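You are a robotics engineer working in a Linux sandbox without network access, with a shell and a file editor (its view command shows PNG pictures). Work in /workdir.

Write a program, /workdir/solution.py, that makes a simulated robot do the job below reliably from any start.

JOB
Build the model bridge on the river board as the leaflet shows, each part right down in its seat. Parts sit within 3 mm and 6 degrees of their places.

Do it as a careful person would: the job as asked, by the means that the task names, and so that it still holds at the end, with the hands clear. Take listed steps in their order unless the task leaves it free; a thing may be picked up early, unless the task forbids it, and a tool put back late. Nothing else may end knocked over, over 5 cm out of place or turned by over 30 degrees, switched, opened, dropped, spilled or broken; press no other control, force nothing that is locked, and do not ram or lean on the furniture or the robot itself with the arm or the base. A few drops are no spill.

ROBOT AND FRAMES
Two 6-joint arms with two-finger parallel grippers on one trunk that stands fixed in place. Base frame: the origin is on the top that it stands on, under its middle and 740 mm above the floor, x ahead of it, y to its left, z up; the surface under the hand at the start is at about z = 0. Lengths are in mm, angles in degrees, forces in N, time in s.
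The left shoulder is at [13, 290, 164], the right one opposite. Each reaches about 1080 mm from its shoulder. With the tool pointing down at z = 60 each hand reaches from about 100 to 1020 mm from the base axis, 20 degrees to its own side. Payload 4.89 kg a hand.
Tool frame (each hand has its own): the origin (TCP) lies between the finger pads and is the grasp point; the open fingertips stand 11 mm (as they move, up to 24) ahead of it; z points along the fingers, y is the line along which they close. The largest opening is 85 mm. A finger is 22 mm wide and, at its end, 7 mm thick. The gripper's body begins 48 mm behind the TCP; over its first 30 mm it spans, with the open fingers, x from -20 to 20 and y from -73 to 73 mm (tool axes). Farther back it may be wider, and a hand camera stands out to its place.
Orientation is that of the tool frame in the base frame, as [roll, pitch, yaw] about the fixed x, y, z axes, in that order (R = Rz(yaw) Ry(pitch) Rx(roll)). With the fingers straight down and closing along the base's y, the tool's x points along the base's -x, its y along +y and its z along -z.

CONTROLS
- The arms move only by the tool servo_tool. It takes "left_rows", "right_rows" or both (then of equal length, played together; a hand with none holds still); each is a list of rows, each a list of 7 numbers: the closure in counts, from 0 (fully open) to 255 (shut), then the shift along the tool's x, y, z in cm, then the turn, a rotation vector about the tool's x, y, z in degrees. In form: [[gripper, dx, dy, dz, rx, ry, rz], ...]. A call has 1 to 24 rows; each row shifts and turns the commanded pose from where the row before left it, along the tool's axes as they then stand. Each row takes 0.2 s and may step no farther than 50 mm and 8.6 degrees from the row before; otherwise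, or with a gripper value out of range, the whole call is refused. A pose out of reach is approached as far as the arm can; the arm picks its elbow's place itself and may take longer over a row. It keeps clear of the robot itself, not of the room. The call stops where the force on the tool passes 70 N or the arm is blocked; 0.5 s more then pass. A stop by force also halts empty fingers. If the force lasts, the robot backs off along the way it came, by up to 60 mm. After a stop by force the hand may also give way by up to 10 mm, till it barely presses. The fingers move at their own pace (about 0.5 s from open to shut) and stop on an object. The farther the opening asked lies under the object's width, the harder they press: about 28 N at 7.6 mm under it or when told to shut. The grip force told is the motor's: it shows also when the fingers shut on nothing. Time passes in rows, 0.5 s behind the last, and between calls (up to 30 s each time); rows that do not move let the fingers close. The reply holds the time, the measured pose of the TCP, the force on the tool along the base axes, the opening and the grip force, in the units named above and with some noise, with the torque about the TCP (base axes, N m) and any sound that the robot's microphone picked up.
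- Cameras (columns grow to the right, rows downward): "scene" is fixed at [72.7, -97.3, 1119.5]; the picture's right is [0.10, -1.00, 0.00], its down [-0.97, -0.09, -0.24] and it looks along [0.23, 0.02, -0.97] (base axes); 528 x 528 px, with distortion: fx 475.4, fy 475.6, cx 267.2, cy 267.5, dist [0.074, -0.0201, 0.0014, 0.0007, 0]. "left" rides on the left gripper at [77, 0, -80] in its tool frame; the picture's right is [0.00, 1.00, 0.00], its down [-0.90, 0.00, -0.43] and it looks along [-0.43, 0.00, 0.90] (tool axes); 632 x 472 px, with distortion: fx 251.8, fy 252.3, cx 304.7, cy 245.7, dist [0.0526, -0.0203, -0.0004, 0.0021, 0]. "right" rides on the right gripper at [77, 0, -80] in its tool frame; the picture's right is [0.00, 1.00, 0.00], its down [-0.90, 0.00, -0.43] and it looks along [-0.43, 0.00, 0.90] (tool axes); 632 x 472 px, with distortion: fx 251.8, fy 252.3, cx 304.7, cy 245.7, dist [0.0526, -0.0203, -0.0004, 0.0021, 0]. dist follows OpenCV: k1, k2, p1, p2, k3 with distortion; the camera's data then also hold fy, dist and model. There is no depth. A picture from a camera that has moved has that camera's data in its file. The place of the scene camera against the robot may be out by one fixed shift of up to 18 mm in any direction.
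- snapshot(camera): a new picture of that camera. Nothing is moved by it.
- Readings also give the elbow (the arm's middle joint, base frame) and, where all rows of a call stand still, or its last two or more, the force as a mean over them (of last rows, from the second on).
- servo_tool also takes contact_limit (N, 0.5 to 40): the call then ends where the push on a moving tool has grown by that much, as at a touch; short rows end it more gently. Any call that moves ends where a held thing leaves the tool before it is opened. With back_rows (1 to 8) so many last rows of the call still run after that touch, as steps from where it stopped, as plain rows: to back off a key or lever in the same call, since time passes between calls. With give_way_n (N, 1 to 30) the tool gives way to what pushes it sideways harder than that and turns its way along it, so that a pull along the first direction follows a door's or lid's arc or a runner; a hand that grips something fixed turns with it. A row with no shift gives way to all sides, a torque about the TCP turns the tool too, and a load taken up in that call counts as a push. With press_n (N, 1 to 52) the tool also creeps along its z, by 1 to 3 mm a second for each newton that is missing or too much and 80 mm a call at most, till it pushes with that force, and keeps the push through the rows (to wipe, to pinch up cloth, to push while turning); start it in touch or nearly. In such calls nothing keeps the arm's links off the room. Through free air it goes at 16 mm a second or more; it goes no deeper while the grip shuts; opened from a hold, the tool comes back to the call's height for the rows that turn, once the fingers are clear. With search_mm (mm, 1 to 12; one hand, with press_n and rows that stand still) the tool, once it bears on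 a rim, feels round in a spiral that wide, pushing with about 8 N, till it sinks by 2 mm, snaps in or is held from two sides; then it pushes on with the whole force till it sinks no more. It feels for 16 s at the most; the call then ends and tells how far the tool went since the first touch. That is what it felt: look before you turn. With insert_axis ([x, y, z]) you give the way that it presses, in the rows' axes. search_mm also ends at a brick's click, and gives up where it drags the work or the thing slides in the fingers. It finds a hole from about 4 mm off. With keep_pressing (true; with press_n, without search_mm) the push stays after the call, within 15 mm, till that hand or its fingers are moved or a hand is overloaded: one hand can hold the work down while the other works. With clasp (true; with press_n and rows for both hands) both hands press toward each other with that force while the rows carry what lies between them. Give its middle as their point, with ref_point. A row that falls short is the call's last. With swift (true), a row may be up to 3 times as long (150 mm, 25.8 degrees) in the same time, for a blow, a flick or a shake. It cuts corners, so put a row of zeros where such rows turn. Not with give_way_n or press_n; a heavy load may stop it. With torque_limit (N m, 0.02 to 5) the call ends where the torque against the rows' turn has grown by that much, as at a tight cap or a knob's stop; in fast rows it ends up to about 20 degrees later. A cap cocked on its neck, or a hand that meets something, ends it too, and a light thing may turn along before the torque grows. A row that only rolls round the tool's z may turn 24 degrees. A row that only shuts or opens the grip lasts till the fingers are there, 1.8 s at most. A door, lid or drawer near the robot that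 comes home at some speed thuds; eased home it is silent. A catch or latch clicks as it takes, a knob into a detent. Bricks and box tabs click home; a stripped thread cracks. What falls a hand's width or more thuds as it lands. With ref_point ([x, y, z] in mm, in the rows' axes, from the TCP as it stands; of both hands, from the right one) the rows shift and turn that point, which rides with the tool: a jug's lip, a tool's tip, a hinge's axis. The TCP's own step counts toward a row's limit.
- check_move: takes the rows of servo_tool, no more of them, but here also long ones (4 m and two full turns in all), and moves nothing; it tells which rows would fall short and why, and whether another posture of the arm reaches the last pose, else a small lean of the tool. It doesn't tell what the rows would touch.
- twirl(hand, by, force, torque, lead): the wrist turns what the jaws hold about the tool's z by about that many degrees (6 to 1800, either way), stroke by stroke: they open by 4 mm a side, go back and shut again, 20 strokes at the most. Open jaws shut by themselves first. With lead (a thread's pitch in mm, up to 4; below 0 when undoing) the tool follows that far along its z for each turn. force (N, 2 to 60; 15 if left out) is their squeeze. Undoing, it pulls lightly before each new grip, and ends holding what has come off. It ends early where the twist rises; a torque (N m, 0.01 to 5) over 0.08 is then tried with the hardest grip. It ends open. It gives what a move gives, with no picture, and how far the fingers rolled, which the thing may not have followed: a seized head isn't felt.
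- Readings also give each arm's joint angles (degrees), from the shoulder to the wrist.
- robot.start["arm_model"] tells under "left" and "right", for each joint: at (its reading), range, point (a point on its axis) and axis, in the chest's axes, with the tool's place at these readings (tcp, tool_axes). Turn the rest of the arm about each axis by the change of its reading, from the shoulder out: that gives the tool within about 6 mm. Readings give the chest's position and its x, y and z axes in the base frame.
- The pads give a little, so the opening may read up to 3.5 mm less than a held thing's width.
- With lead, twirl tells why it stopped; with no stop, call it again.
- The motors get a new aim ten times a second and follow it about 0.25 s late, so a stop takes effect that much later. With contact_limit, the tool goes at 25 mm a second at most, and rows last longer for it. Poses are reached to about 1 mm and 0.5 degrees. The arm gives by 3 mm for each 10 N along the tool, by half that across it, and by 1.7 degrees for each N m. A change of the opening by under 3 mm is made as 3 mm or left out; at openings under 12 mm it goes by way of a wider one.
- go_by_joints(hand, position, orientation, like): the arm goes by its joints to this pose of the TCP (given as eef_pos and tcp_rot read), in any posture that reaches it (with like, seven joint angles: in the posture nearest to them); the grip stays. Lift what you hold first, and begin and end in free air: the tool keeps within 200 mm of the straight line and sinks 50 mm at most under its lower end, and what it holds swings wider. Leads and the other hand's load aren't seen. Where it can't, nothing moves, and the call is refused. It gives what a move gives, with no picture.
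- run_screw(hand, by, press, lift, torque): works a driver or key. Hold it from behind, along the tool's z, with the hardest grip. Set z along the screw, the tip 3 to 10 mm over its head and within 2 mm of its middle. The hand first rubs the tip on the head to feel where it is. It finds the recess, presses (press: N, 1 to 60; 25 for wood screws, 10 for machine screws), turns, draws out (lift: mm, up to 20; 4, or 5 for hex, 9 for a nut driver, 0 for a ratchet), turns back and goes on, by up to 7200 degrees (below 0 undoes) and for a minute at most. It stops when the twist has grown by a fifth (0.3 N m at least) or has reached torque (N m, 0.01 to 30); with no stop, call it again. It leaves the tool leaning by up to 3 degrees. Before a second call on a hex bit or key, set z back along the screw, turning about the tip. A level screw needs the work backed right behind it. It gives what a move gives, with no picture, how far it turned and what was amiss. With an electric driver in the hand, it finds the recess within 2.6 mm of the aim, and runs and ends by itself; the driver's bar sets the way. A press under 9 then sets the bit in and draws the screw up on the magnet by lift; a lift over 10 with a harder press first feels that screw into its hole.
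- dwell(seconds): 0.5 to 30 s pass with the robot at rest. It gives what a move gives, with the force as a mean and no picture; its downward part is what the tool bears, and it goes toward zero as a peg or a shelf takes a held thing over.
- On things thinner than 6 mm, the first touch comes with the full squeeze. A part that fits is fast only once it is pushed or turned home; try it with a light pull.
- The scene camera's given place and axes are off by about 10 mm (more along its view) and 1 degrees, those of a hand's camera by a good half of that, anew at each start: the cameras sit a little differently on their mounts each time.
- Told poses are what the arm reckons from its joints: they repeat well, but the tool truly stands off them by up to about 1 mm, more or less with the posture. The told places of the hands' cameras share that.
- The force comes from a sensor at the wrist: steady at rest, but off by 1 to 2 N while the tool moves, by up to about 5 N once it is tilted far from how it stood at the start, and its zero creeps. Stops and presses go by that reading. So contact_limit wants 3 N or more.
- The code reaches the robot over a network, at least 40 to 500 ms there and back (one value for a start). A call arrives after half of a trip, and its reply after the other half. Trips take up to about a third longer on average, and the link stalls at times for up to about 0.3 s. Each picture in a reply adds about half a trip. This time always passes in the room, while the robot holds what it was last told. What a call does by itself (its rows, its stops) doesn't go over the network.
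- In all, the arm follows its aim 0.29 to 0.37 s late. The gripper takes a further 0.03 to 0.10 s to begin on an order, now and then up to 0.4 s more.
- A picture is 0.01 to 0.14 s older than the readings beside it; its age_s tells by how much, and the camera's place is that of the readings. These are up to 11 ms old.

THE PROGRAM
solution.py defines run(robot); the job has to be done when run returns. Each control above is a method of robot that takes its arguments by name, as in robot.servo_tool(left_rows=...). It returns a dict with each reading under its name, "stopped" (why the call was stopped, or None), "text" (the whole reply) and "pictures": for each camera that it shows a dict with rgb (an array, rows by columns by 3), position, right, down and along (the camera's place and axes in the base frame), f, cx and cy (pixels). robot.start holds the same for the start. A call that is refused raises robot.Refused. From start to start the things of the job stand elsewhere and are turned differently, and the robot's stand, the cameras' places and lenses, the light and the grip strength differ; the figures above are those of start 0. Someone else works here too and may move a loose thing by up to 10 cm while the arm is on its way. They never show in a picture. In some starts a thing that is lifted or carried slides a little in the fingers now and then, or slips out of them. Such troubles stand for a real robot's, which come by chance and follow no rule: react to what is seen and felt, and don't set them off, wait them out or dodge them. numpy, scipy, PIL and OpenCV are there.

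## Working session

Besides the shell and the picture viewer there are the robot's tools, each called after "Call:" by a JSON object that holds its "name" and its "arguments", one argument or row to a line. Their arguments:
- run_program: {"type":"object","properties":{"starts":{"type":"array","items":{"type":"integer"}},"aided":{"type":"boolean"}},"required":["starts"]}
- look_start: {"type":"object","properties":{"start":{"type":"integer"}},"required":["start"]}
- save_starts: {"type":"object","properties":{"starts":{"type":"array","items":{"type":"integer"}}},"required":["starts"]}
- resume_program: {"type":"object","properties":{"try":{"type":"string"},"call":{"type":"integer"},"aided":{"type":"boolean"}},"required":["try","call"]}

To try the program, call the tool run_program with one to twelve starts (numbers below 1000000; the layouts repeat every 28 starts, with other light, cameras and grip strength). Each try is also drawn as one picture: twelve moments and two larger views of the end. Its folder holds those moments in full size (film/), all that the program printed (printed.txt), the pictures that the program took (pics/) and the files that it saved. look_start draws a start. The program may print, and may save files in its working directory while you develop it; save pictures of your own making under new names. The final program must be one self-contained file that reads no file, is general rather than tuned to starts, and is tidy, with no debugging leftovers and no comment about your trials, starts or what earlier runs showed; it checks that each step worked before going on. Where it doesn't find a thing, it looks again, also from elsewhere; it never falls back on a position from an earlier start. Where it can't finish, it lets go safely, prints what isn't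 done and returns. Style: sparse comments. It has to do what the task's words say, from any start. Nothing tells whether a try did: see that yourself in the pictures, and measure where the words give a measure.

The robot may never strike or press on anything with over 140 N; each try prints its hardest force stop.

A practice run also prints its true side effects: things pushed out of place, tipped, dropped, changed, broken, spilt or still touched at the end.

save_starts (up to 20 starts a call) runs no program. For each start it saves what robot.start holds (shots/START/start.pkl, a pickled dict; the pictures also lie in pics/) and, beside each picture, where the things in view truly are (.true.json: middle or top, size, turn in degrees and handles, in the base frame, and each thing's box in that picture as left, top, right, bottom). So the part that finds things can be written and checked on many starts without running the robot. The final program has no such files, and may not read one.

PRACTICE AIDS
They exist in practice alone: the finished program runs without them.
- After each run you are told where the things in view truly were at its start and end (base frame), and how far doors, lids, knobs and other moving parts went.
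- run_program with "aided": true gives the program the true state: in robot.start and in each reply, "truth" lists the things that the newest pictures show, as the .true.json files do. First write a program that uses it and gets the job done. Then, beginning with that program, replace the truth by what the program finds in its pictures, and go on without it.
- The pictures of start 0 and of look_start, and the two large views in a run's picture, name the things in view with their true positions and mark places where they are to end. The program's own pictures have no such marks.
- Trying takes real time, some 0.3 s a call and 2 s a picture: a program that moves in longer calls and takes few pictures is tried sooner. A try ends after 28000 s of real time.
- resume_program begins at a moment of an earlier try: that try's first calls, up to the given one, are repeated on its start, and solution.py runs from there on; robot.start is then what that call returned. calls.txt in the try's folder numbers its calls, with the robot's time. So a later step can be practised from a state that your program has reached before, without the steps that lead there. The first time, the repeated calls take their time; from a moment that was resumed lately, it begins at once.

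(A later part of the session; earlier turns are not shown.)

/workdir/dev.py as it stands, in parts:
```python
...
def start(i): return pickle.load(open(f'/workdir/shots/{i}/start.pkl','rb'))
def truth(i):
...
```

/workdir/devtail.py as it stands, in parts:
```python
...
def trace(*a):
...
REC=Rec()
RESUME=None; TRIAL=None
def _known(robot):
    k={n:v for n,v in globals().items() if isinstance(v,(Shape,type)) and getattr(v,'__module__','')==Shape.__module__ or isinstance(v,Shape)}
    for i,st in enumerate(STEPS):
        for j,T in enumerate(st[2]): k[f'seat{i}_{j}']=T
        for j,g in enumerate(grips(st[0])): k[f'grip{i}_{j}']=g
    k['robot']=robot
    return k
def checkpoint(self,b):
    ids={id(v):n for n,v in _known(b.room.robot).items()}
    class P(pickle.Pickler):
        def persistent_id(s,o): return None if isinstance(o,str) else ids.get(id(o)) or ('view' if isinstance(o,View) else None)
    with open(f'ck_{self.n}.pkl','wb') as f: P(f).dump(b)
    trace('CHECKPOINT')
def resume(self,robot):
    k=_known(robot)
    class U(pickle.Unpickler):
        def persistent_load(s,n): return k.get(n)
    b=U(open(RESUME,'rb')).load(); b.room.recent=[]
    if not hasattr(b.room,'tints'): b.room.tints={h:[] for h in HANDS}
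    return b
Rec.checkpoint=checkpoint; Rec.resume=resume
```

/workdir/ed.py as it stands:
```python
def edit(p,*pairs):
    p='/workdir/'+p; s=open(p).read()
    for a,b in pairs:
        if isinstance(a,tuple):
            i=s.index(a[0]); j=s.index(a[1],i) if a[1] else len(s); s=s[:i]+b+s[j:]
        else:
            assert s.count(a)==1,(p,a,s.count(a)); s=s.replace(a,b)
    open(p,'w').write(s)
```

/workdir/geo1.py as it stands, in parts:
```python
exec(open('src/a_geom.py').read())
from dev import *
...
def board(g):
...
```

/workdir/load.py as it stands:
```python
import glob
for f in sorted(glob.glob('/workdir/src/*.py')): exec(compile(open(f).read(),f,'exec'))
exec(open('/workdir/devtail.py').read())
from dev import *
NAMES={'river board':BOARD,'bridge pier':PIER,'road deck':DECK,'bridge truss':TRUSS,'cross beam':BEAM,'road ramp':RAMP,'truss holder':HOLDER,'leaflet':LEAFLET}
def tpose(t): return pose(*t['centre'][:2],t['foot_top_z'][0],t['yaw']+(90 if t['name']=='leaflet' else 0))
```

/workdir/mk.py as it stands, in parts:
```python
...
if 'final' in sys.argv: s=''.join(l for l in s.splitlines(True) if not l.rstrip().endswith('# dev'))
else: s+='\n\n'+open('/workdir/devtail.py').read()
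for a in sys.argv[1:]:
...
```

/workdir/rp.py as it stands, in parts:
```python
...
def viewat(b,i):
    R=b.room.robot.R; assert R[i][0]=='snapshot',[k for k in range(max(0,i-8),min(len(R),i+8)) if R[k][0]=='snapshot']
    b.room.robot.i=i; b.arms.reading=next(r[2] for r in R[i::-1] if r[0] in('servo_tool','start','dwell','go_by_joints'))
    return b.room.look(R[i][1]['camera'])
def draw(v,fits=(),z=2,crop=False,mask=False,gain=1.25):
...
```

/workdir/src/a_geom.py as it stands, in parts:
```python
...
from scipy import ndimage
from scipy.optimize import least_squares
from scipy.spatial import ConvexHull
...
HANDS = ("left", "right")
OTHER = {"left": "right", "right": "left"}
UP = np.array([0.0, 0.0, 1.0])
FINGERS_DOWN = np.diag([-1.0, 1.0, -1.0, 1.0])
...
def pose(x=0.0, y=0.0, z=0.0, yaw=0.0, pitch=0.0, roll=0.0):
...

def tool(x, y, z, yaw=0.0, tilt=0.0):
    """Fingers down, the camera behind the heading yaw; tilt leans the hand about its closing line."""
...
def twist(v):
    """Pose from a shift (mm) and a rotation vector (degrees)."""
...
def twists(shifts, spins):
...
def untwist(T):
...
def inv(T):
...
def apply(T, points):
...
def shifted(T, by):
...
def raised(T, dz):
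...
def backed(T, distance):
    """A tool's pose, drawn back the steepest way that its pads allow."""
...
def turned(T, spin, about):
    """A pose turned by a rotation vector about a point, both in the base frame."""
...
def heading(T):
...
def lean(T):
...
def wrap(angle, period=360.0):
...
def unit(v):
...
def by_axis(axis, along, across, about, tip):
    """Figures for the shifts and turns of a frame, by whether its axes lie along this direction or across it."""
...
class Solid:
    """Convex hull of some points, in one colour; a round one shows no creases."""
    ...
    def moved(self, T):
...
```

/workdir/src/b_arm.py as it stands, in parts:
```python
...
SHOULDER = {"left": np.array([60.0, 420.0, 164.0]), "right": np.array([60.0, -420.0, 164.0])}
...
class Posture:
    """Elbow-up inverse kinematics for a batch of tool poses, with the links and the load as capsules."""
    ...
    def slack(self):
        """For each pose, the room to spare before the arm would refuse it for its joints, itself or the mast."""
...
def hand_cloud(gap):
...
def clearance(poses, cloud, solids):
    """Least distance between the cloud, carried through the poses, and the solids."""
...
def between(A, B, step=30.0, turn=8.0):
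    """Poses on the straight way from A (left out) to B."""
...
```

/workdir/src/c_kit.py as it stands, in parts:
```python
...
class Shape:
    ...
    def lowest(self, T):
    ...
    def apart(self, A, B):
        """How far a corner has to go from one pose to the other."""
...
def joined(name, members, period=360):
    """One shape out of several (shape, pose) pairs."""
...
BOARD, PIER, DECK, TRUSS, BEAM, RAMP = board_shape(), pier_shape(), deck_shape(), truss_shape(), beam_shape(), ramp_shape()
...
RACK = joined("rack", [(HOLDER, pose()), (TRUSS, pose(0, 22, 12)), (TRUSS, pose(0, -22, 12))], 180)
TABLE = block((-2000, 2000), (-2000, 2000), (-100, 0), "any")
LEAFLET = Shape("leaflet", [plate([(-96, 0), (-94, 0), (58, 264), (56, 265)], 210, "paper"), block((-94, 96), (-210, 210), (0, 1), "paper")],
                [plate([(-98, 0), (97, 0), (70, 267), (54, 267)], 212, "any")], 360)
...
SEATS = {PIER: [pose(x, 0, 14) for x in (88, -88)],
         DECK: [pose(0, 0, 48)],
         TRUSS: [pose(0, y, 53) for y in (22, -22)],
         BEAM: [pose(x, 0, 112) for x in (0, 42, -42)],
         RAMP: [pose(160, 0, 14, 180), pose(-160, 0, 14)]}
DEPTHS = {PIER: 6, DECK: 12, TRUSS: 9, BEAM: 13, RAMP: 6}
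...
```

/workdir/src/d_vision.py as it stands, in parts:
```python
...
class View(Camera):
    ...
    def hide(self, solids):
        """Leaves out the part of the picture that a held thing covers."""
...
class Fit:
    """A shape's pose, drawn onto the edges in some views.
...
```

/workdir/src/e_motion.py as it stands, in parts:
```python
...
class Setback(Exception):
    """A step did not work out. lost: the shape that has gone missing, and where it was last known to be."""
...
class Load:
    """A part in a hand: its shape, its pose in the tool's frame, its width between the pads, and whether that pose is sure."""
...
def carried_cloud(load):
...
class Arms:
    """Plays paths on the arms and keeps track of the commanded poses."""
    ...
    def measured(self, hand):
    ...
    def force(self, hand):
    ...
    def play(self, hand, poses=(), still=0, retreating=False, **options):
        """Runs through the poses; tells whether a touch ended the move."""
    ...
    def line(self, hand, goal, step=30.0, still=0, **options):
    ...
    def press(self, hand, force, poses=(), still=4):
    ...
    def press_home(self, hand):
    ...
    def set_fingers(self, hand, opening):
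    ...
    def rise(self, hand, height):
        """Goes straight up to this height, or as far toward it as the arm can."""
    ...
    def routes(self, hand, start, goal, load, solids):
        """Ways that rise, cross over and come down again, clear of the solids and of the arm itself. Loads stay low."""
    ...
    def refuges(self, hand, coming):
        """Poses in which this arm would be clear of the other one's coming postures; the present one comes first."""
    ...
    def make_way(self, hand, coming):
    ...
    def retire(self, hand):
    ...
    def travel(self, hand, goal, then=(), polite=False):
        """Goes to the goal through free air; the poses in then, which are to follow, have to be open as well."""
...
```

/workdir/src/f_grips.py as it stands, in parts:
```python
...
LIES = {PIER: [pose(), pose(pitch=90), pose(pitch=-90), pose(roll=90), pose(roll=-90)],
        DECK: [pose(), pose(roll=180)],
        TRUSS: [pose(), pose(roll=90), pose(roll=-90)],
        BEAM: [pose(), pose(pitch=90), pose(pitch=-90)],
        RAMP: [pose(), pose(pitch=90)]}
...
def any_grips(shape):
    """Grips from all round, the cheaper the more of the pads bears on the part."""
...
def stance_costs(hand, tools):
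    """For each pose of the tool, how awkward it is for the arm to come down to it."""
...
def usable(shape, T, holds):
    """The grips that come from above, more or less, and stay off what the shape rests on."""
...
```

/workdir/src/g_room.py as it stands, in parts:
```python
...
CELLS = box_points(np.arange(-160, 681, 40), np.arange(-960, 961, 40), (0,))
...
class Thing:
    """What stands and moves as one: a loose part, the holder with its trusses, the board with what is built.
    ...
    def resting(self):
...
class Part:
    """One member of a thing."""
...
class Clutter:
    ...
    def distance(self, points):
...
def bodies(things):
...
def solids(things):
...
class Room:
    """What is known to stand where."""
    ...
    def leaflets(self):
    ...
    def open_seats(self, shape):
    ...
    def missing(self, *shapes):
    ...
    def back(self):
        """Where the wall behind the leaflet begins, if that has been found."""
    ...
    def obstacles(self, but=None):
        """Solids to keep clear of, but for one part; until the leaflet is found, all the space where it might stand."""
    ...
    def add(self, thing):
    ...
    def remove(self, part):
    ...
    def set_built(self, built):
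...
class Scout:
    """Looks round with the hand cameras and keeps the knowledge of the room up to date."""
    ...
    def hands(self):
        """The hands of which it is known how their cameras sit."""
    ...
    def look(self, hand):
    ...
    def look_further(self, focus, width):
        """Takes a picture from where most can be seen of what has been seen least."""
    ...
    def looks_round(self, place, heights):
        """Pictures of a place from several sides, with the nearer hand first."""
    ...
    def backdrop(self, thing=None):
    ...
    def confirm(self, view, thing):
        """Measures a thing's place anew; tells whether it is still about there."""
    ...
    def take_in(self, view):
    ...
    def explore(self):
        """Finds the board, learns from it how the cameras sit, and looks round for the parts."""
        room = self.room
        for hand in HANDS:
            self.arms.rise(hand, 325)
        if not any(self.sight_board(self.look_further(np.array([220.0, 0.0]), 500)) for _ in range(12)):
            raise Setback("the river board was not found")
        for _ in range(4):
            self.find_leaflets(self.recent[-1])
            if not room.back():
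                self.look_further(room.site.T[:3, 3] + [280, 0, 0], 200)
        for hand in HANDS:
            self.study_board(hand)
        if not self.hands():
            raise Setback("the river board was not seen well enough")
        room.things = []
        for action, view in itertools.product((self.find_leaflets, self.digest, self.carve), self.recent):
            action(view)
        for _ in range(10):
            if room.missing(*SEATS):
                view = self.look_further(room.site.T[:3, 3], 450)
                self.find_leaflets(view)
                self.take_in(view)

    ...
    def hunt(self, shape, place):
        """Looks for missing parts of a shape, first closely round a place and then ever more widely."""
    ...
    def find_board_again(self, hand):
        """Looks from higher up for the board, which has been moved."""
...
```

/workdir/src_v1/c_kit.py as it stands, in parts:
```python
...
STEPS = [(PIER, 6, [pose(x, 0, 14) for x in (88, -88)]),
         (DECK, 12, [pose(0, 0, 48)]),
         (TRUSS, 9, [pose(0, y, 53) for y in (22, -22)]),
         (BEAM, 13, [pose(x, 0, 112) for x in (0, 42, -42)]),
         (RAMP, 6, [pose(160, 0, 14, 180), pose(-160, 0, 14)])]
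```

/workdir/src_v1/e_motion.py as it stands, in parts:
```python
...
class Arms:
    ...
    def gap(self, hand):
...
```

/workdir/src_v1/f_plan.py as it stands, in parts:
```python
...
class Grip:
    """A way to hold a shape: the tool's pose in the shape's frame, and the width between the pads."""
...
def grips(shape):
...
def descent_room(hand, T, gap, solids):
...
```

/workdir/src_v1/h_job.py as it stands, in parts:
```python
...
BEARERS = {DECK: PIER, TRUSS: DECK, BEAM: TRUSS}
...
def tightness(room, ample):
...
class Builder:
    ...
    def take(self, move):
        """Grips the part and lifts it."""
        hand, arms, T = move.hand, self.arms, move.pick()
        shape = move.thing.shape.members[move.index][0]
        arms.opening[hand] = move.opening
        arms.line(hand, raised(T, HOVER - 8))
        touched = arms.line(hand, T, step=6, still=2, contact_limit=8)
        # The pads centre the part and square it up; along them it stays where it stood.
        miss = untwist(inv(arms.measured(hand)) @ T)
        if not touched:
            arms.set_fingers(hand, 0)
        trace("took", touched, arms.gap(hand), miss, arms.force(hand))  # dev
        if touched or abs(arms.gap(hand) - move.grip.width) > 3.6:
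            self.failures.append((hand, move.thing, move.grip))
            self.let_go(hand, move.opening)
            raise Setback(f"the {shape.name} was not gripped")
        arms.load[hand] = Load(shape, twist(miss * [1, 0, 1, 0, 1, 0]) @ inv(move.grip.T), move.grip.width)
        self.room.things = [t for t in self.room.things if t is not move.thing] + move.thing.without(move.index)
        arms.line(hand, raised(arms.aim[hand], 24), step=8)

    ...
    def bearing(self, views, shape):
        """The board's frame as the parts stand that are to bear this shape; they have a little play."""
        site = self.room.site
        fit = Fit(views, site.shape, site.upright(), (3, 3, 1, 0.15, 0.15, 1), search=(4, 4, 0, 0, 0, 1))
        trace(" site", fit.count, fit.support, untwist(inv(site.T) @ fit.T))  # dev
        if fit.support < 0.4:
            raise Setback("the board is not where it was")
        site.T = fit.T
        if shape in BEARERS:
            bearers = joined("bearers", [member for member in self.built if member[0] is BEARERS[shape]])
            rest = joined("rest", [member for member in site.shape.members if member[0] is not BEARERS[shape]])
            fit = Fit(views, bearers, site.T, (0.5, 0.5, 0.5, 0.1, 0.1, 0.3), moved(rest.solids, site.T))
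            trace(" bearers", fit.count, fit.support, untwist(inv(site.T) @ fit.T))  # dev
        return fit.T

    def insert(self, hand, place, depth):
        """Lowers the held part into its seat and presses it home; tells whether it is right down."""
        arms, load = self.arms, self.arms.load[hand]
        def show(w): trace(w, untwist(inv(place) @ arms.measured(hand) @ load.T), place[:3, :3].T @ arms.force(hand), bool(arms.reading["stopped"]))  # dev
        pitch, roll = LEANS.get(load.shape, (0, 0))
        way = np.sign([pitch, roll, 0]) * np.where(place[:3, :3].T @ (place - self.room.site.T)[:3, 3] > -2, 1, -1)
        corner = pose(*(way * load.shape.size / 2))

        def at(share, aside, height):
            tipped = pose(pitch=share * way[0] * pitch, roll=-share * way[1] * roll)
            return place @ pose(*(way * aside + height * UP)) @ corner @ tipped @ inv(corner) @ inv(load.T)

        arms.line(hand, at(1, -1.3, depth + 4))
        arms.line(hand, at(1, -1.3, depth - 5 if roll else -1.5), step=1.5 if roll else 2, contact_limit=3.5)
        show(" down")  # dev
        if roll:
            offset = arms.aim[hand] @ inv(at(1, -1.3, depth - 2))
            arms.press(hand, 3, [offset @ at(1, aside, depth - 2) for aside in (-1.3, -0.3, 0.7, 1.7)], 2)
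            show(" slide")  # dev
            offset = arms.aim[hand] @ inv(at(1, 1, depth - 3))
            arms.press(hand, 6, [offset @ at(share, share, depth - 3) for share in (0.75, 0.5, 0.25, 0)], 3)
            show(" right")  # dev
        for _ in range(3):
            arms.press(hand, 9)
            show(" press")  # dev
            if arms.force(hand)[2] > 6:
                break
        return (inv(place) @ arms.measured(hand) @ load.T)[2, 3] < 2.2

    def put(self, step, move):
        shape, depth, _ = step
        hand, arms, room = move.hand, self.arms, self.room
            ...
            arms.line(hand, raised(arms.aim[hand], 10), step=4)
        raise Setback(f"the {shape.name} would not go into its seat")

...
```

```bash
cd /workdir && python - <<'EOF'
from ed import edit
edit('src/g_room.py',
('''            if not room.back():
                self.look_further(room.site.T[:3, 3] + [280, 0, 0], 200)
''','''            if room.back():
                break
            self.look_further(room.site.T[:3, 3] + [280, 0, 0], 200)
'''))
EOF
git init -q 2>/dev/null; rm src/h_job.py
cat > src/h_plan.py <<'EOF'
# ---------------------------------------------------------------- planning

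HOVER = 60.0


class Move:
    """Which hand takes which part how, and where it puts it: into a seat, or else onto the table."""

    def __init__(self, cost, hand, part, grip, target, seat=None):
        self.cost, self.hand, self.part, self.grip, self.target, self.seat = cost, hand, part, grip, target, seat
        self.opening, self.course = None, None

    def pick(self):
        return self.part.T @ self.grip.T

    def load(self):
        return Load(self.part.shape, inv(self.grip.T), self.grip.width)

    def stops(self, load, source, room, around):
        """Where the carrying may end: next to a seat, so that the part doesn't hide it."""
        goal = self.target @ inv(load.T)
        if self.seat is None:
            yield raised(goal, 28)
            return
        cloud, above = carried_cloud(load), raised(goal, DEPTHS[load.shape] + 35)
        nearer, outward = -np.sign(goal[:2, 1] @ (goal - source)[:2, 3]), unit(room.site.T[:3, :2] @ self.seat[:2, 3])
        for out, side in itertools.product((0, 20), (55 * nearer, -55 * nearer, 0)):
            aside = shifted(above, side * goal[:3, 1] + out * outward)
            if clearance(between(above, aside, 10), cloud, around) > 1.5 and clearance(aside, cloud, around) > 13:
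                if Posture(self.hand, aside, load).slack()[0] > 3:
                    yield aside


def ranked(moves, surcharge):
    """The moves, cheapest first; the surcharge is slow to reckon and is added only as far as needed."""
    ready = []
    for move in sorted((m for m in moves if m.cost < np.inf), key=lambda m: m.cost):
        while ready and ready[0].cost <= move.cost:
            yield ready.pop(0)
        move.cost += surcharge(move)
        if move.cost < np.inf:
            bisect.insort(ready, move, key=lambda m: m.cost)
    yield from ready


def varied(moves, most):
    """The first few moves that differ in their hand, its direction or the way that the part is to lie."""
    kinds = set()
    for move in moves:
        kind = (move.hand, *np.round(np.r_[2 * move.pick()[:3, 2], move.pick()[:3, 0], move.target[2, :3]]))
        if kind not in kinds:
            kinds.add(kind)
            yield move
            if len(kinds) == most:
                return


class Planner:
    """Chooses the next move."""

    def __init__(self, room, arms, scout):
        self.room, self.arms, self.scout, self.failures = room, arms, scout, []

    def note_failure(self, move):
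        self.failures.append((move.hand, move.grip, move.part.middle))

    def takes(self, part, holds):
        """For each hand, the grips that it can take a part with, and what each costs."""
        holds = usable(part.shape, part.T, holds)
        for hand in self.scout.hands() if holds else ():
            costs = stance_costs(hand, part.T @ np.array([grip.T for grip in holds])) + [grip.cost for grip in holds]
            for failed_hand, failed, place in self.failures:
                if failed_hand == hand and np.linalg.norm(place - part.middle) < 20:
                    costs += [1.5 + 4 * (np.abs(grip.T - failed.T)[:3, :3].max() < 0.3) for grip in holds]
            if (costs < np.inf).any():
                yield hand, [grip for grip, cost in zip(holds, costs) if cost < np.inf], costs[costs < np.inf]

    def room_to_take(self, move, around):
        """Sets how wide the fingers open, and tells what the want of room costs."""
        wide, narrow = (min(85, move.grip.width + play) for play in (20, 10))
        costs = {gap: tightness(descent_room(move.hand, move.pick(), gap, around), 10) + (gap < wide) for gap in (wide, narrow)}
        move.opening = min(costs, key=costs.get)
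        return costs[move.opening] + np.clip(4 - 0.4 * clearance(move.pick(), hand_cloud(move.opening), [self.room.clutter]), 0, 6)

    def room_to_put(self, move, around):
        return tightness(descent_room(move.hand, move.target @ move.grip.T, min(85, move.grip.width + 8), around), 6)

    def targets(self, shape, seat):
        return [self.room.site.T @ seat @ pose(yaw=turn) for turn in range(0, 360, shape.period)]

    def seatings(self, part, seat, around):
        """Moves that take a part straight to this seat, the easiest first."""
        moves, shape = [], part.shape
        for (hand, holds, costs), target in itertools.product(self.takes(part, grips(shape)), self.targets(shape, seat)):
            way = np.linalg.norm((target - part.T)[:2, 3]) / 1000 + abs(wrap(heading(target) - heading(part.T))) / 300
            costs = costs + stance_costs(hand, target @ np.array([grip.T for grip in holds])) + way
            moves += [Move(cost, hand, part, grip, target, seat) for cost, grip in zip(costs, holds)]
        return ranked(moves, lambda move: self.room_to_put(move, around) + self.room_to_take(move, around))

    def charted(self, move):
        """Whether there is a way all along for a move, which the other arm can keep out of."""
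        hand, load, pick, around = move.hand, move.load(), move.pick(), self.room.obstacles(move.part)
        lifted = raised(pick, 24)
        carry = next((path for stop in itertools.islice(move.stops(load, lifted, self.room, around), 2)
                      for path in self.arms.routes(hand, lifted, stop, load, around)), None)
        go = carry and next(self.arms.routes(hand, self.arms.aim[hand], backed(pick, HOVER), None, self.room.obstacles()), None)
        if go:
            move.course = [Posture(hand, go + [pick]), Posture(hand, carry + [move.target @ move.grip.T], load)]
        trace("  chart", move.part.shape.name, hand, move.cost, bool(carry), bool(go), bool(go) and len(self.arms.refuges(OTHER[hand], move.course)))  # dev
        return bool(go and self.arms.refuges(OTHER[hand], move.course))

    def is_clear(self, shape, seat, but):
        loose = bodies(thing for thing in self.room.things if thing is not but.thing)
        return clearance([raised(self.room.site.T @ seat, z) for z in (0, 20)], shape.cloud, loose) > 1

    def direct(self, shape):
        """The best move to a seat, with an eye to what it leaves for the other parts of the shape."""
        parts, seats = self.room.parts(shape), self.room.open_seats(shape)
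        options, costs = {}, np.full((max(len(parts), len(seats)),) * 2, 30.0)
        for (i, part), (j, seat) in itertools.product(enumerate(parts), enumerate(seats)):
            moves = self.seatings(part, seat, self.room.obstacles(part))
            best = next(moves, None)
            if best and self.is_clear(shape, seat, part):
                options[i, j], costs[i, j] = itertools.chain([best], moves), best.cost

        def outlook(pair):
            rest = np.delete(np.delete(costs, pair[0], 0), pair[1], 1)
            return 1.01 * costs[pair] + rest[linear_sum_assignment(rest)].sum() - 30 * (parts[pair[0]].thing.level != 0)

        return next((move for pair in sorted(options, key=outlook) for move in varied(options[pair], 4) if self.charted(move)), None)

    def spots(self, around):
        """Free places on the part of the table where things are known to have stood."""
        ground = Solid(np.r_[self.room.ground, apply(self.room.site.T, BOARD.hull.points), 50 * UP[None]] * [1, 1, 1e3] - [0, 0, 1e3])
        free = np.min([solid.distance(CELLS + 10 * UP) for solid in around + [self.room.clutter] if solid is not TABLE], 0)
        robot = np.min([np.linalg.norm((CELLS - base)[:, :2], axis=1) for base in (*SHOULDER.values(), 0)], 0)
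        return CELLS[(ground.distance(CELLS) < 0) & (free > 45) & (robot > 170)]

    def onward_costs(self, shape, places, around):
        """For each of these upright poses, how hard it would be to take the part on from there to the open seats."""
        holds, costs = grips(shape), []
        for seat in self.room.open_seats(shape):
            best = np.full(len(places), 30.0)
            for hand, target in itertools.product(self.scout.hands(), self.targets(shape, seat)):
                stances = stance_costs(hand, target @ np.array([grip.T for grip in holds]))
                moves = [Move(cost + grip.cost, hand, None, grip, target) for cost, grip in zip(stances, holds)]
                for move in itertools.islice(ranked(moves, lambda move: self.room_to_put(move, around)), 2):
                    best = np.minimum(best, move.cost + stance_costs(hand, places @ move.grip.T))
            costs.append(best)
        return np.mean(costs, 0)

    def set_downs(self, take, around, later):
        """Ways to end a move with the part on the table, lying as its target does; if upright, where it can go on from."""
        shape, grip, upright = take.part.shape, take.grip, lean(take.target) < 1
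        grid = np.array([(x, y, yaw) for x, y, _ in self.spots(around + later) for yaw in range(0, 360, 30)]).reshape(-1, 3)
        targets = twists(grid * [1, 1, 0], grid * UP) @ take.target
        costs = take.cost + stance_costs(take.hand, targets @ grip.T)
        costs += sum(np.linalg.norm(grid[:, :2] - T[:2, 3], axis=1) for T in (take.part.T, self.room.site.T)) / 500
        targets, costs = targets[costs < np.inf], costs[costs < np.inf]
        if upright and len(targets):
            costs += self.onward_costs(shape, targets, around + later)

        def surcharge(move):
            free = clearance(move.target, shape.cloud, [s for s in around + later + [self.room.clutter] if s is not TABLE])
            cost = tightness(free - 12, 28) + self.room_to_put(move, around)
            if upright and cost < np.inf:
                laid = Part(Thing(shape, move.target))
                ways = [next(self.seatings(laid, seat, around + later), None) for seat in self.room.open_seats(shape)]
                cost += 10 * ways.count(None) if any(ways) else np.inf
            return cost

        best = np.argsort(costs)[:60]
        for move in ranked([Move(costs[i], take.hand, take.part, grip, targets[i]) for i in best], surcharge):
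            move.opening = take.opening
            yield move

    def lies(self, cost, hand, part, grip):
        """The ways in which the part can be laid down out of this grip; it is best upright, and worst as it lay."""
        for lie in (part.shape.laid(T, 0.0) for T in LIES[part.shape]):
            T = lie @ grip.T
            if usable(part.shape, lie, [grip]) and apply(T, hand_cloud(grip.width))[:, 2].min() > 0.5:
                amiss = 0 if lean(lie) < 1 else 25 + 15 * (lie[2, :3] @ part.T[2, :3] > 0.9)
                yield Move(cost + amiss + (lean(T @ FINGERS_DOWN) / 20) ** 2, hand, part, grip, lie)

    def shift(self, part, later):
        """A move that stands a part up, or lays it where it is easier to take; later: solids that will be there by then."""
        around, holds = self.room.obstacles(part), grips(part.shape) + any_grips(part.shape)
        takes = [move for hand, fitting, costs in self.takes(part, holds) for grip, cost in zip(fitting, costs)
                 for move in self.lies(cost, hand, part, grip)]
        for take in varied(ranked(takes, lambda move: self.room_to_take(move, around)), 8):
            trace("  take", part.shape.name, take.hand, take.cost, take.pick()[:3, 2], take.target[2, :3])  # dev
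            for move in itertools.islice(self.set_downs(take, around, later), 2):
                if self.charted(move):
                    return move

    def rising(self, shapes):
        """The solids that the steps of these shapes have yet to add to the bridge."""
        return bodies(Thing(shape, self.room.site.T @ seat) for shape in shapes for seat in self.room.open_seats(shape))

    def can_take(self, part, around):
        moves = [Move(cost, hand, part, grip, None) for hand, holds, costs in self.takes(part, grips(part.shape))
                 for grip, cost in zip(holds, costs)]
        return any(move.cost < 12 for move in itertools.islice(ranked(moves, lambda move: self.room_to_take(move, around)), 1))

    def next_move(self, shape):
        """First what this step would put out of reach is fetched; then a part is seated, or it or its neighbours shifted."""
        room, order = self.room, list(SEATS)

        def shift(part):
            return self.shift(part, self.rising(order[:order.index(part.shape)]))

        for part in room.parts(*order[order.index(shape) + 1:]):
            around = room.obstacles(part)
            if not self.can_take(part, around + self.rising([shape])) and self.can_take(part, around) and (move := shift(part)):
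                return move
        own = room.parts(shape)
        near = [part for part in room.parts(*order) if part.shape not in (shape, TRUSS)
                and (part.thing.level != 0 or any(clearance(p.T, shape.cloud, bodies([part.thing])) < 35 for p in own))]
        return self.direct(shape) or next(filter(None, map(shift, own + near)), None)
EOF
cat > src/i_job.py <<'EOF'
# ---------------------------------------------------------------- building

# Sideways offsets (along the pads, across them) for further tries at a seat; at (0, 0) the hand looks again first.
NUDGES = [(0, 0), (0, 0), (1.5, 0), (-1.5, 0), (0, 0), (0, 1.3), (0, -1.3), (0, 0), (2.8, 0), (-2.8, 0)]
# Parts without a lead-in go in corner first, pitched and rolled by so much.
LEANS = {TRUSS: (0, 10), RAMP: (1.5, 4)}
# How far outward of its seat a part comes to rest on the rim.
RIMS = {PIER: (-30, 0), DECK: (0, 10), TRUSS: (0, -6), BEAM: (-10, 6), RAMP: (4, 6)}


class Builder:
    """Carries out the moves and checks what came of each."""

    def __init__(self, robot):
        self.room = Room()
        self.arms = Arms(robot, self.room)
        self.scout = Scout(robot, self.room, self.arms)
        self.planner = Planner(self.room, self.arms, self.scout)
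        self.explored, self.lost = False, {}

    def reach(self, move):
        """Hovers over the part and measures its place from there; tells whether the move still holds."""
        hand, arms, scout, part = move.hand, self.arms, self.scout, move.part
        hover, arms.opening[hand] = backed(move.pick(), HOVER), move.opening
        free = arms.make_way(OTHER[hand], move.course) or arms.retire(hand) and arms.make_way(OTHER[hand], move.course)
        if not (free and arms.travel(hand, hover, then=[move.pick()])):
            self.planner.note_failure(move)
            raise Setback(f"the {hand} hand found no way to the {part.shape.name}")
        view = scout.look(hand)
        there = scout.confirm(view, part.thing)
        if not there:
            self.room.things.remove(part.thing)
        scout.take_in(view)
        if part.thing not in self.room.things:
            raise Setback(f"the {part.shape.name} is no longer where it was", (part.shape, part.middle))
        near = np.abs(untwist(inv(hover) @ backed(move.pick(), HOVER))).max() < 8
        return near and self.planner.room_to_take(move, self.room.obstacles(part)) < np.inf

    def take(self, move):
        """Grips the part and lifts it."""
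        hand, arms, part, T = move.hand, self.arms, move.part, move.pick()
        arms.opening[hand] = move.opening
        arms.line(hand, backed(T, HOVER - 8))
        touched = arms.line(hand, T, step=6, still=2, contact_limit=8)
        # The pads centre the part and square it up; along them it stays where it stood.
        miss = untwist(inv(arms.measured(hand)) @ T)
        if not touched:
            arms.set_fingers(hand, 0)
        trace("took", touched, arms.gap(hand), miss, arms.force(hand))  # dev
        self.room.remove(part)
        if touched or abs(arms.gap(hand) - move.grip.width) > 3.6:
            self.planner.note_failure(move)
            self.let_go(hand, move.opening)
            raise Setback(f"the {part.shape.name} was not gripped", (part.shape, part.middle))
        arms.load[hand] = Load(part.shape, twist(miss * [1, 0, 1, 0, 1, 0]) @ inv(move.grip.T), move.grip.width, part.thing.level is not None)
        arms.line(hand, raised(arms.aim[hand], 24), step=8)

    def let_go(self, hand, opening):
        self.arms.set_fingers(hand, opening)
        self.arms.line(hand, backed(self.arms.aim[hand], HOVER), step=15, still=2)

    def carry(self, move):
        arms, hand, load = self.arms, move.hand, self.arms.load[move.hand]
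        stops = move.stops(load, arms.aim[hand], self.room, self.room.obstacles())
        if not any(arms.travel(hand, stop, then=[move.target @ inv(load.T)]) for stop in stops):
            self.planner.note_failure(move)
            raise Setback(f"no way was found to carry the {load.shape.name}")

    def lay_down(self, hand, depth):
        """Lowers the held part until it rests on something, and lets go of it."""
        arms, load = self.arms, self.arms.load[hand]
        arms.line(hand, raised(arms.aim[hand], -depth), step=3, contact_limit=3.5)
        T = arms.measured(hand) @ load.T
        trace("laid", load.shape.name, untwist(T), load.shape.lowest(T))  # dev
        self.room.add(Thing(load.shape, load.shape.laid(T, 0.0)))
        self.let_go(hand, load.width + 12)

    def shed(self, hand):
        """Frees the hand by laying its part on the table; failing that, on whatever is under it."""
        arms, load, planner = self.arms, self.arms.load[hand], self.planner
        arms.rise(hand, arms.aim[hand][2, 3] + 40)
        part = Part(Thing(load.shape, arms.aim[hand] @ load.T))
        takes = sorted(planner.lies(0.0, hand, part, Grip(inv(load.T), load.width, 0)), key=lambda move: move.cost)
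        moves = (move for take in takes for move in itertools.islice(planner.set_downs(take, self.room.obstacles(), []), 6))
        any(arms.travel(hand, raised(move.target @ inv(load.T), 28)) for move in moves)
        self.lay_down(hand, load.shape.lowest(arms.aim[hand] @ load.T) + 6)

    def look_with_load(self, hand):
        """A picture, and from it the pose of the held part, which may have slid down or swung between the pads."""
        view, load = self.scout.look(hand), self.arms.load[hand]
        around, guess, closing = solids([self.room.site]), view.tool @ load.T, load.T[1, :3]

        def fitted(start, along, down, swing, search):
            spread = by_axis(closing, 0.3, along, swing, 0.4)
            spread[2] = down
            return Fit([view], load.shape, start, spread, around, search * spread * (spread > 1), held=True)

        near = fitted(guess, 0.6, 0.15, 1.0, 0)
        starts = [turned(guess, angle * view.tool[:3, 1], view.tool[:3, 3]) for angle in (0, 12, -12, 24, -24)[:1 + 4 * (near.support < 0.55)]]
        wide = max((fitted(T, 2, 5, 5, 1.6) for T in starts), key=lambda fit: fit.support)
        trace(" held", near.count, near.support, untwist(inv(guess) @ near.T), wide.support, untwist(inv(guess) @ wide.T))  # dev
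        slid = wide.support > max(0.4, near.support + 0.03) and load.shape.apart(near.T, wide.T) > 1.5
        fit, load.sure = wide if slid else near, load.sure and not slid
        load.T = inv(view.tool) @ fit.T
        view.hide(moved(load.shape.solids, fit.T))
        return view

    def measure_site(self, views):
        site = self.room.site
        fit = Fit(views, site.shape, site.resting(), (3, 3, 1, 0.15, 0.15, 1), self.scout.backdrop(site), (4, 4, 0, 0, 0, 1))
        trace(" site", fit.count, fit.support, untwist(inv(site.T) @ fit.T))  # dev
        if fit.support > 0.4:
            site.T = fit.T
        return fit.support > 0.4

    def bearing(self, views, shape):
        """The board's frame as the parts stand that are to bear this shape; they have a little play."""
        site = self.room.site
        if not self.measure_site(views):
            self.scout.find_board_again(views[0].hand)
            raise Setback("the board is not where it was")
        if shape not in BEARERS:
            return site.T
        bearers = joined("bearers", [member for member in self.room.built if member[0] is BEARERS[shape]])
        rest = joined("rest", [member for member in site.shape.members if member[0] is not BEARERS[shape]])
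        fit = Fit(views, bearers, site.T, (0.5, 0.5, 0.5, 0.1, 0.1, 0.3), moved(rest.solids, site.T))
        trace(" bearers", fit.count, fit.support, untwist(inv(site.T) @ fit.T))  # dev
        return fit.T

    def outward(self, place):
        """The signs of the directions in a seat's frame that lead away from the middle of the board."""
        return np.where(place[:3, :3].T @ (place - self.room.site.T)[:3, 3] > -2, 1, -1)

    def feel_height(self, hand, place):
        """Rests the held part on the rim of its seat, which tells how far down it sits between the pads."""
        arms, load = self.arms, self.arms.load[hand]
        rim = place @ pose(*(self.outward(place)[:2] * RIMS[load.shape]), DEPTHS[load.shape])
        arms.line(hand, raised(rim @ inv(load.T), 12), step=10)
        if arms.line(hand, raised(rim @ inv(load.T), -8), step=2, contact_limit=3.5):
            arms.press(hand, 4)
            T = arms.measured(hand) @ load.T
            trace(" felt", untwist(inv(rim) @ T), arms.force(hand))  # dev
            load.T = inv(arms.measured(hand)) @ raised(T, rim[2, 3] - T[2, 3])
        load.sure = True
        arms.line(hand, raised(rim @ inv(load.T), 8), step=5)

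    def insert(self, hand, place):
        """Lowers the held part into its seat and presses it home; tells whether it is right down."""
        arms, load = self.arms, self.arms.load[hand]
        def show(w): trace(w, untwist(inv(place) @ arms.measured(hand) @ load.T), place[:3, :3].T @ arms.force(hand), bool(arms.reading["stopped"]))  # dev
        depth, (pitch, roll) = DEPTHS[load.shape], LEANS.get(load.shape, (0, 0))
        way = np.sign([pitch, roll, 0]) * self.outward(place)
        corner = pose(*(way * load.shape.size / 2))

        def at(share, aside, height):
            tipped = pose(pitch=share * way[0] * pitch, roll=-share * way[1] * roll)
            return place @ pose(*(way * aside + height * UP)) @ corner @ tipped @ inv(corner) @ inv(load.T)

        arms.line(hand, at(1, -1.3, depth + 4))
        arms.line(hand, at(1, -1.3, depth - 5 if roll else -1.5), step=1.5 if roll else 2, contact_limit=3.5)
        show(" down")  # dev
        if roll:
            offset = arms.aim[hand] @ inv(at(1, -1.3, depth - 2))
            arms.press(hand, 3, [offset @ at(1, aside, depth - 2) for aside in (-1.3, -0.3, 0.7, 1.7)], 2)
            show(" slide")  # dev
            offset = arms.aim[hand] @ inv(at(1, 1, depth - 3))
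            arms.press(hand, 6, [offset @ at(share, share, depth - 3) for share in (0.75, 0.5, 0.25, 0)], 3)
            show(" right")  # dev
        arms.press_home(hand)
        show(" press")  # dev
        return (inv(place) @ arms.measured(hand) @ load.T)[2, 3] < 2.2

    def put(self, move):
        """Brings the held part into its seat, by sight and then by feel."""
        hand, arms, load = move.hand, self.arms, self.arms.load[move.hand]
        shape, depth, seat = load.shape, DEPTHS[load.shape], inv(self.room.site.T) @ move.target
        seat = move.seat @ pose(yaw=180 * round(heading(inv(move.seat) @ seat) / 180))
        first = self.look_with_load(hand)
        place = self.bearing([first], shape) @ seat
        arms.line(hand, raised(place @ inv(load.T), depth + 30))
        for tries, (along, across) in enumerate(NUDGES):
            if not load.sure or tries == 1:
                self.feel_height(hand, place)
            if arms.line(hand, raised(place @ inv(load.T), depth + 7), step=5, still=2, contact_limit=6):
                arms.line(hand, raised(arms.aim[hand], 10), step=5, still=2)
            if not along and not across:
                place = self.bearing([first, self.look_with_load(hand)], shape) @ seat
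            closing = arms.aim[hand][:3, 1]
            if self.insert(hand, shifted(place, along * unit(np.cross(closing, UP)) + across * closing)):
                return
            arms.line(hand, raised(arms.aim[hand], 10), step=4)
        self.planner.note_failure(move)
        raise Setback(f"the {shape.name} would not go into its seat")

    def check(self, view):
        """Takes off the list a part that the view shows not to be right down in its seat."""
        room, site = self.room, self.room.site
        self.measure_site([view])
        for shape, seat in room.built:
            if any(BEARERS.get(other) is shape for other, _ in room.built):
                continue
            place, rest = site.T @ seat, [member for member in room.built if member[1] is not seat]
            around = moved(joined("rest", [(BOARD, pose())] + rest).solids, site.T)
            near = Fit([view], shape, place, (0.7,) * 6, around)
            if near.count > 50:
                wide = Fit([view], shape, place, (4, 4, 5, 5, 5, 3), around, (3, 3, 10, 0, 0, 0))
                trace("SEATED" if seat is room.built[-1][1] else "  still", shape.name, near.count, near.support, untwist(inv(place) @ near.T), wide.support, untwist(inv(place) @ wide.T), self.arms.reading["t"])  # dev
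                if near.support < max(0.4, wide.support - 0.12):
                    room.set_built(rest)
                    raise Setback(f"a {shape.name} does not seem to be in its seat", (shape, apply(place, shape.middle)))

    def carry_out(self, move):
        trace("move", move.part.shape.name, move.hand, move.cost, move.pick()[:3, 3], heading(move.pick()) + 180, 180 - lean(move.pick()), move.opening, "to", move.target[:3, 3], move.seat is not None)  # dev
        if self.reach(move):
            self.take(move)
            self.carry(move)
            if move.seat is None:
                self.lay_down(move.hand, 36)
            else:
                self.put(move)
                self.room.set_built(self.room.built + [(move.part.shape, move.seat)])
                self.let_go(move.hand, move.grip.width + 8)
                self.check(self.scout.look(move.hand))

    def advance(self, shape):
        """Gets the step of this shape on by one move."""
        room = self.room
        if room.missing(shape):
            self.lost.setdefault(shape, room.site.T[:3, 3])
        while self.lost:
            lost, place = self.lost.popitem()
            if room.missing(lost):
                self.scout.hunt(lost, place)
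        for part, seat in itertools.product(room.parts(shape), room.open_seats(shape)):
            if shape.apart(part.T, room.site.T @ seat) < 3.2:
                room.remove(part)
                room.set_built(room.built + [(shape, seat)])
                return
        move = self.planner.next_move(shape)
        if not move:
            self.arms.retire("left"), self.arms.retire("right")
            raise Setback(f"no way was found to bring a {shape.name} to its seat" if room.parts(shape) else f"a {shape.name} is missing")
        self.carry_out(move)

    def inspect(self):
        """Looks the finished bridge over from two sides."""
        for view in itertools.islice(self.scout.looks_round(self.room.site.T[:3, 3], (240, 300)), 2):
            self.check(view)

    def free_hands(self):
        for hand in HANDS:
            if self.arms.load[hand]:
                self.shed(hand)

    def build(self):
        """Goes on until the bridge stands, or until several rounds in a row have brought it no further."""
        most, idle = 0, 0
        while idle < 10:
            REC.checkpoint(self)  # dev
            try:
                self.free_hands()
                if not self.explored:
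                    self.scout.explore()
                    self.explored = True
                    continue  # dev
                shape = next((shape for shape in SEATS if self.room.open_seats(shape)), None)
                if shape:
                    self.advance(shape)
                else:
                    self.inspect()
                    return
            except Setback as setback:
                print(setback)
                trace("SETBACK", setback, self.arms.reading["t"], setback.lost and setback.lost[1])  # dev
                self.lost.update([setback.lost] if setback.lost else [])
            most, idle = max(most, len(self.room.built)), (idle + 1) * (len(self.room.built) <= most)

    def finish(self):
        """Lets go, takes the hands away and tells what is left undone."""
        for hand in HANDS:
            with contextlib.suppress(Setback):
                if self.arms.load[hand]:
                    self.lay_down(hand, self.arms.aim[hand][2, 3])
            with contextlib.suppress(Setback):
                self.arms.rise(hand, 260)
        undone = [f"{len(seats)} x {shape.name}" for shape in SEATS if (seats := self.room.open_seats(shape))]
        print("Not in place: " + ", ".join(undone) if undone else "The bridge is built.")


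def run(robot):
    robot = REC.wrap(robot)  # dev
    builder = Builder(robot)
    if RESUME: builder = REC.resume(robot)  # dev
    builder.build()
    builder.finish()
EOF
python - <<'EOF'
from ed import edit
edit('src/a_geom.py',('import least_squares','import least_squares, linear_sum_assignment'))
edit('devtail.py',(("    for i,st in enumerate(STEPS):","    k['robot']"),'''    for i,(sh,seats) in enumerate(SEATS.items()):
        for j,T in enumerate(seats): k[f'seat{i}_{j}']=T
        for j,g in enumerate(grips(sh)): k[f'grip{i}_{j}']=g
'''),("_known(b.room.robot)","_known(b.arms.robot)"),
("b.room.recent=[]\n    if not hasattr(b.room,'tints'): b.room.tints={h:[] for h in HANDS}\n","b.scout.recent=[]\n    for t in b.room.things: t.views=[]\n"))
edit('rp.py',("R=b.room.robot.R","R=b.arms.robot.R"),("b.room.robot.i=i","b.arms.robot.i=i"),("b.room.look(","b.scout.look("))
EOF
python mk.py; sed -n 1,40p t_mot.py
```

```text
2120 lines
import pickle,re
np.set_printoptions(precision=2,suppress=True,linewidth=160,sign=' ',floatmode='fixed')
def cur(r,h):
    a=r[h+'_tcp_rot']; return pose(*r[h+'_eef_pos'],a[2],a[1],a[0])
def run(robot):
    S={'r':robot.start};h='left';S['C']=cur(robot.start,h);rng=np.random.default_rng(0)
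    def call(rs,tag,**k):
        rs=[[0,*map(float,r)] for r in rs]; A=cur(S['r'],h); C0=S['C']
        for r in rs: S['C']=S['C']@twist(np.array(r[1:])*[10,10,10,1,1,1])
        S['r']=r=robot.servo_tool(left_rows=rs,**k); B=cur(r,h)
        print('%-10s'%tag,'asked',untwist(inv(C0)@S['C']).round(1),'meas-cmd',untwist(inv(S['C'])@B),r['stopped'] or '')
    z=[[0]*6]
    call([[3,0,1,0,0,0]]*6+z*2,'long')
    for i in range(5): call([[(-1)**i,0,0,0,0,0]]*2+z*2,'x20')
    for i in range(4): call([[0,0,(-1)**i,0,0,0]]*2+z*2,'z20 lim',contact_limit=10)
    for i in range(8): call([[.01,0,0,0,0,0]]+z*2,'x.1')
    for i in range(6): call([[0,.03,0,0,0,0]]+z*2,'y.3')
    for i in range(4): call([[-.06,0,0,0,0,0]]+z*2,'x.6')
    for i in range(4): call([[0,-.01,0,0,0,0]]*6+z*2,'6*y.1')
    for i in range(4): call([[.06,0,0,0,0,0]]+z*2,'x.6 lim',contact_limit=10)
    for i in range(6): call([[0,0,0,0,0,.1]]+z*2,'rz.1')
    for i in range(4): call([[0,0,0,0,0,-.3]]+z*2,'rz.3')
    for i in range(4): call([[0,0,0,0,0,5*(-1)**i]]+z*2,'rz5')
    for i in range(3): call([[1,0,0,0,0,0],[-1,0,0,0,0,0]]+z*2,'there+back')
    for i in range(3): call([[.05,0,0,0,0,0]]+z*2,'x.5 give',give_way_n=20)
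```

```bash
cd /workdir && cat > simplan.py <<'EOF'
exec(open('/workdir/rp.py').read())
import sys,io,contextlib
class Kin:
    Refused=RuntimeError
    def __init__(s,st): s.start={k:v for k,v in st.items() if k!='pictures'}; s.r=dict(s.start); s.rows=0; s.T={h:pose(*st[h+'_eef_pos'],*st[h+'_tcp_rot'][::-1]) for h in HANDS}
    def servo_tool(s,**kw):
        for h in HANDS:
            for r in kw.get(h+'_rows',[]): s.T[h]=s.T[h]@twist(np.array(r[1:])*[10,10,10,1,1,1]); s.rows+=1
            s.r[h+'_eef_pos']=s.T[h][:3,3]; s.r[h+'_tcp_rot']=Rotation.from_matrix(s.T[h][:3,:3]).as_euler('xyz',degrees=True)
        s.r['stopped']=None; return dict(s.r)
    def check_move(s,**kw): return {'text':''}
class Sc:
    def hands(s): return HANDS
def world(i):
    room=Room(); tr=truth(i); trs=[]
    for t in tr:
        sh=NAMES.get(t['name'])
        if sh in (PIER,DECK,BEAM,RAMP): room.add(Thing(sh,tpose(t)))
        if sh is BOARD: room.site=Thing(BOARD,tpose(t))
        if sh is LEAFLET: room.things.append(Thing(LEAFLET,pose(*t['centre'][:2],0,wrap(t['yaw']+90,180))))
        if sh is TRUSS: trs.append(tpose(t))
    room.add(Thing(RACK,pose(*np.mean([T[:2,3] for T in trs],0),0,heading(trs[0]))))
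    if not room.leaflets(): room.things.append(Thing(LEAFLET,pose(room.site.T[0,3]+335,room.site.T[1,3])))
    arms=Arms(Kin(start(i)),room)
    for h in HANDS: arms.rise(h,325)
    return room,arms,Planner(room,arms,Sc())
def execute(room,arms,m):
    h=m.hand
    free=arms.make_way(OTHER[h],m.course) or arms.retire(h) and arms.make_way(OTHER[h],m.course)
    if not(free and arms.travel(h,backed(m.pick(),HOVER),then=[m.pick()])): return 'NOREACH'+str(free)
    arms.line(h,m.pick()); room.remove(m.part); load=arms.load[h]=m.load(); arms.line(h,raised(arms.aim[h],24))
    ok=any(arms.travel(h,s,then=[m.target@inv(load.T)]) for s in m.stops(load,arms.aim[h],room,room.obstacles()))
    if not ok: return 'NOCARRY'
    arms.line(h,m.target@inv(load.T)); arms.load[h]=None
    if m.seat is None: room.add(Thing(load.shape,m.target))
    else: room.set_built(room.built+[(load.shape,m.seat)])
    arms.line(h,backed(arms.aim[h],HOVER))
def play(room,arms,pl,verbose=False):
    out=[]
    for _ in range(20):
        sh=next((s for s in SEATS if room.open_seats(s)),None)
        if not sh: return out+['DONE']
        t=time.time()
        with contextlib.redirect_stdout(sys.stdout if verbose else io.StringIO()): m=pl.next_move(sh)
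        if not m: return out+['NOMOVE '+sh.name+f'({time.time()-t:.0f}s)']
        r=execute(room,arms,m); t=time.time()-t
        out.append(f"{m.part.shape.name[0]}{m.hand[0].upper()}{m.cost:.0f}"+('' if m.seat is not None else f'>{m.target[:2,3].round()}l{lean(m.target):.0f}')+(f'({t:.0f}s)' if t>3 else ''))
        if r: return out+[r]
    return out
if __name__=='__main__':
    for i in [int(a) for a in sys.argv[1:] if a.isdigit()] or range(28):
        room,arms,pl=world(i); t=time.time()
        print(i,{s.name:len(room.parts(s)) for s in SEATS if room.missing(s)} or '',' '.join(play(room,arms,pl,'v' in sys.argv)),f'{time.time()-t:.0f}s rows',arms.robot.rows,flush=True)
EOF
export OMP_NUM_THREADS=1 OPENBLAS_NUM_THREADS=1; (timeout 550 python simplan.py $(seq 0 2 27) > v/a.txt 2>&1 &) ; timeout 550 python simplan.py $(seq 1 2 27) > v/b.txt 2>&1; sleep 20; cat v/a.txt v/b.txt
```

```text
0  pL2 pL2 dL2 tL2 tL2 bL2 bR2 bR2 rL2 rR3 DONE 5s rows 445
2  pL1 pL2 dL2 tL1 tL2 bR2 bR2 bR2 rR2 NOMOVE ramp(11s) 13s rows 345
4  pL2 pL2 dL6>[320. 320.]l0 dL2 tR2 tR2 bR2 bL2 bR2 rR1 rL2 DONE 6s rows 532
6  pL1 pL2 dL6>[320. 320.]l0(3s) dL1 tR2 tR2 bR2 bR2 bR2 rR2 rR2 DONE 7s rows 561
8  pL2 pR2 dL2 tL1 tL2 bL2 bR2 bR2 rR2 rL2 DONE 3s rows 515
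10  pL1 pL2 dL2 tR1 tR3 bR2 bR2 bL2 rR1 rR2 DONE 3s rows 500
12  pL2 pR2 dL2 tR2 tR2 bL2 bR2 bR2 rR1 rL2 DONE 3s rows 531
14  pL2 pR2 dL2 tL2 tL2 bR2 bR2 bL2 rR2 NOMOVE ramp(6s) 9s rows 541
16  pL1 pR2 dL2 tL1 tL2 bR2 bR2 bL2 rL2 rL2 DONE 3s rows 493
18  pL2 pL2 dL2 tL2 tL2 bL2 bR2 bL3 rR1 rR20>[160.  80.]l0 rL1 NOREACHFalse 4s rows 447
20 {'pier': 1, 'ramp': 1} pL1 NOMOVE pier(0s) 0s rows 37
22  pL1 pR6>[320. 320.]l0(8s) pL2 dL2 tL1 tL2 bR2 bL2 bR2 rR2 rL4>[360. -80.]l0 rL2 DONE 14s rows 600
24  pL1 pL2 dL4 tR2 tR2 bR2 bR2 bL4 rL2 rL4 DONE 4s rows 543
1  pL1 pR2 dL2 tL1 tL1 bR2 bR2 bL5 rR2 NOMOVE ramp(6s) 11s rows 516
3  pR4 pR2 dL2 tL1 tL2 bR2 bR2 bR2 rR2 rR3 DONE 4s rows 496
5 {'beam': 2} pL2 pL9 dL7>[280. 360.]l0(5s) dL2 tL1 tL3>[320. 320.]l0 tL2>[320. 320.]l0 tL2>[320. 320.]l0 tL2>[320. 320.]l0 tL2>[320. 320.]l0 tL2>[320. 320.]l0 tL2>[320. 320.]l0 tL2>[320. 320.]l0 tL2>[320. 320.]l0 tL2>[320. 320.]l0 tL2>[320. 320.]l0 tL2>[320. 320.]l0 tL2>[320. 320.]l0 tL2>[320. 320.]l0 tL2>[320. 320.]l0 34s rows 503
7  pL1 pR2 dL4 tL2 tL2 bR2 bR2 bR4 rR2 rR19>[ 200. -320.]l0(7s) rL2 DONE 12s rows 548
9  pL1 pL2 dL2 tL2 tL2 bR2 bR2 bL2 rR2 rR6(4s) DONE 7s rows 476
11  pL2 pR2 dL2 tR1 tR1 bR2 bR2 bR3 rL2 rR2 DONE 4s rows 640
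13  pL2 pR4 dL2 rR31>[ 400. -520.]l0 rR27>[ 120. -720.]l0(8s) bR5>[ 400. -600.]l0(3s) tR2(73s) tR4>[ 120. -160.]l0(3s) tR3>[ 120. -160.]l0 tR3>[ 120. -160.]l0 tR3>[ 120. -160.]l0 tR3>[ 120. -160.]l0 tR3>[ 120. -160.]l0 tR3>[ 120. -160.]l0 tR3>[ 120. -160.]l0 tR3>[ 120. -160.]l0 tR3>[ 120. -160.]l0 tR3>[ 120. -160.]l0 tR3>[ 120. -160.]l0 tR3>[ 120. -160.]l0 118s rows 617
15  pL1 pR4>[ 80. 160.]l0(4s) pR2 dL2 tL1 tL2 bR2 bR2 bR2 rR2 rR3 DONE 8s rows 503
17  pL1 pL2 dL2 tL1 tL2 bR2 bR2 bR2 rL11>[ 120. -160.]l0(15s) rL2 rR19>[ 280. -280.]l0(7s) rR1 DONE 26s rows 549
19  pL1 pR2 dL5 tL2 tL2 bR2 bR2 bR2 rR2 rL2 DONE 4s rows 494
21 {'beam': 2} pL1 pR4 dL9 tR4 tR9>[240.   0.]l0 tL9>[240.   0.]l0 tL9>[240.   0.]l0 tL9>[240.   0.]l0 tL9>[240.   0.]l0 tL9>[240.   0.]l0 tL9>[240.   0.]l0 tL9>[240.   0.]l0 tL9>[240.   0.]l0 tL9>[240.   0.]l0 tL9>[240.   0.]l0 tL9>[240.   0.]l0 tL9>[240.   0.]l0 tL9>[240.   0.]l0 tL9>[240.   0.]l0 tL9>[240.   0.]l0 38s rows 563
23  pL2 pL2 dL2 tL1 tL1 bR2 bL2 bR2 rL3 rR2 DONE 5s rows 641
25 {'pier': 1} pR2 NOMOVE pier(0s) 0s rows 70
27 {'beam': 2} pL1 pL2 dL2 tL2 tL2 bR2 bR2 NOMOVE beam(0s) 3s rows 388
```

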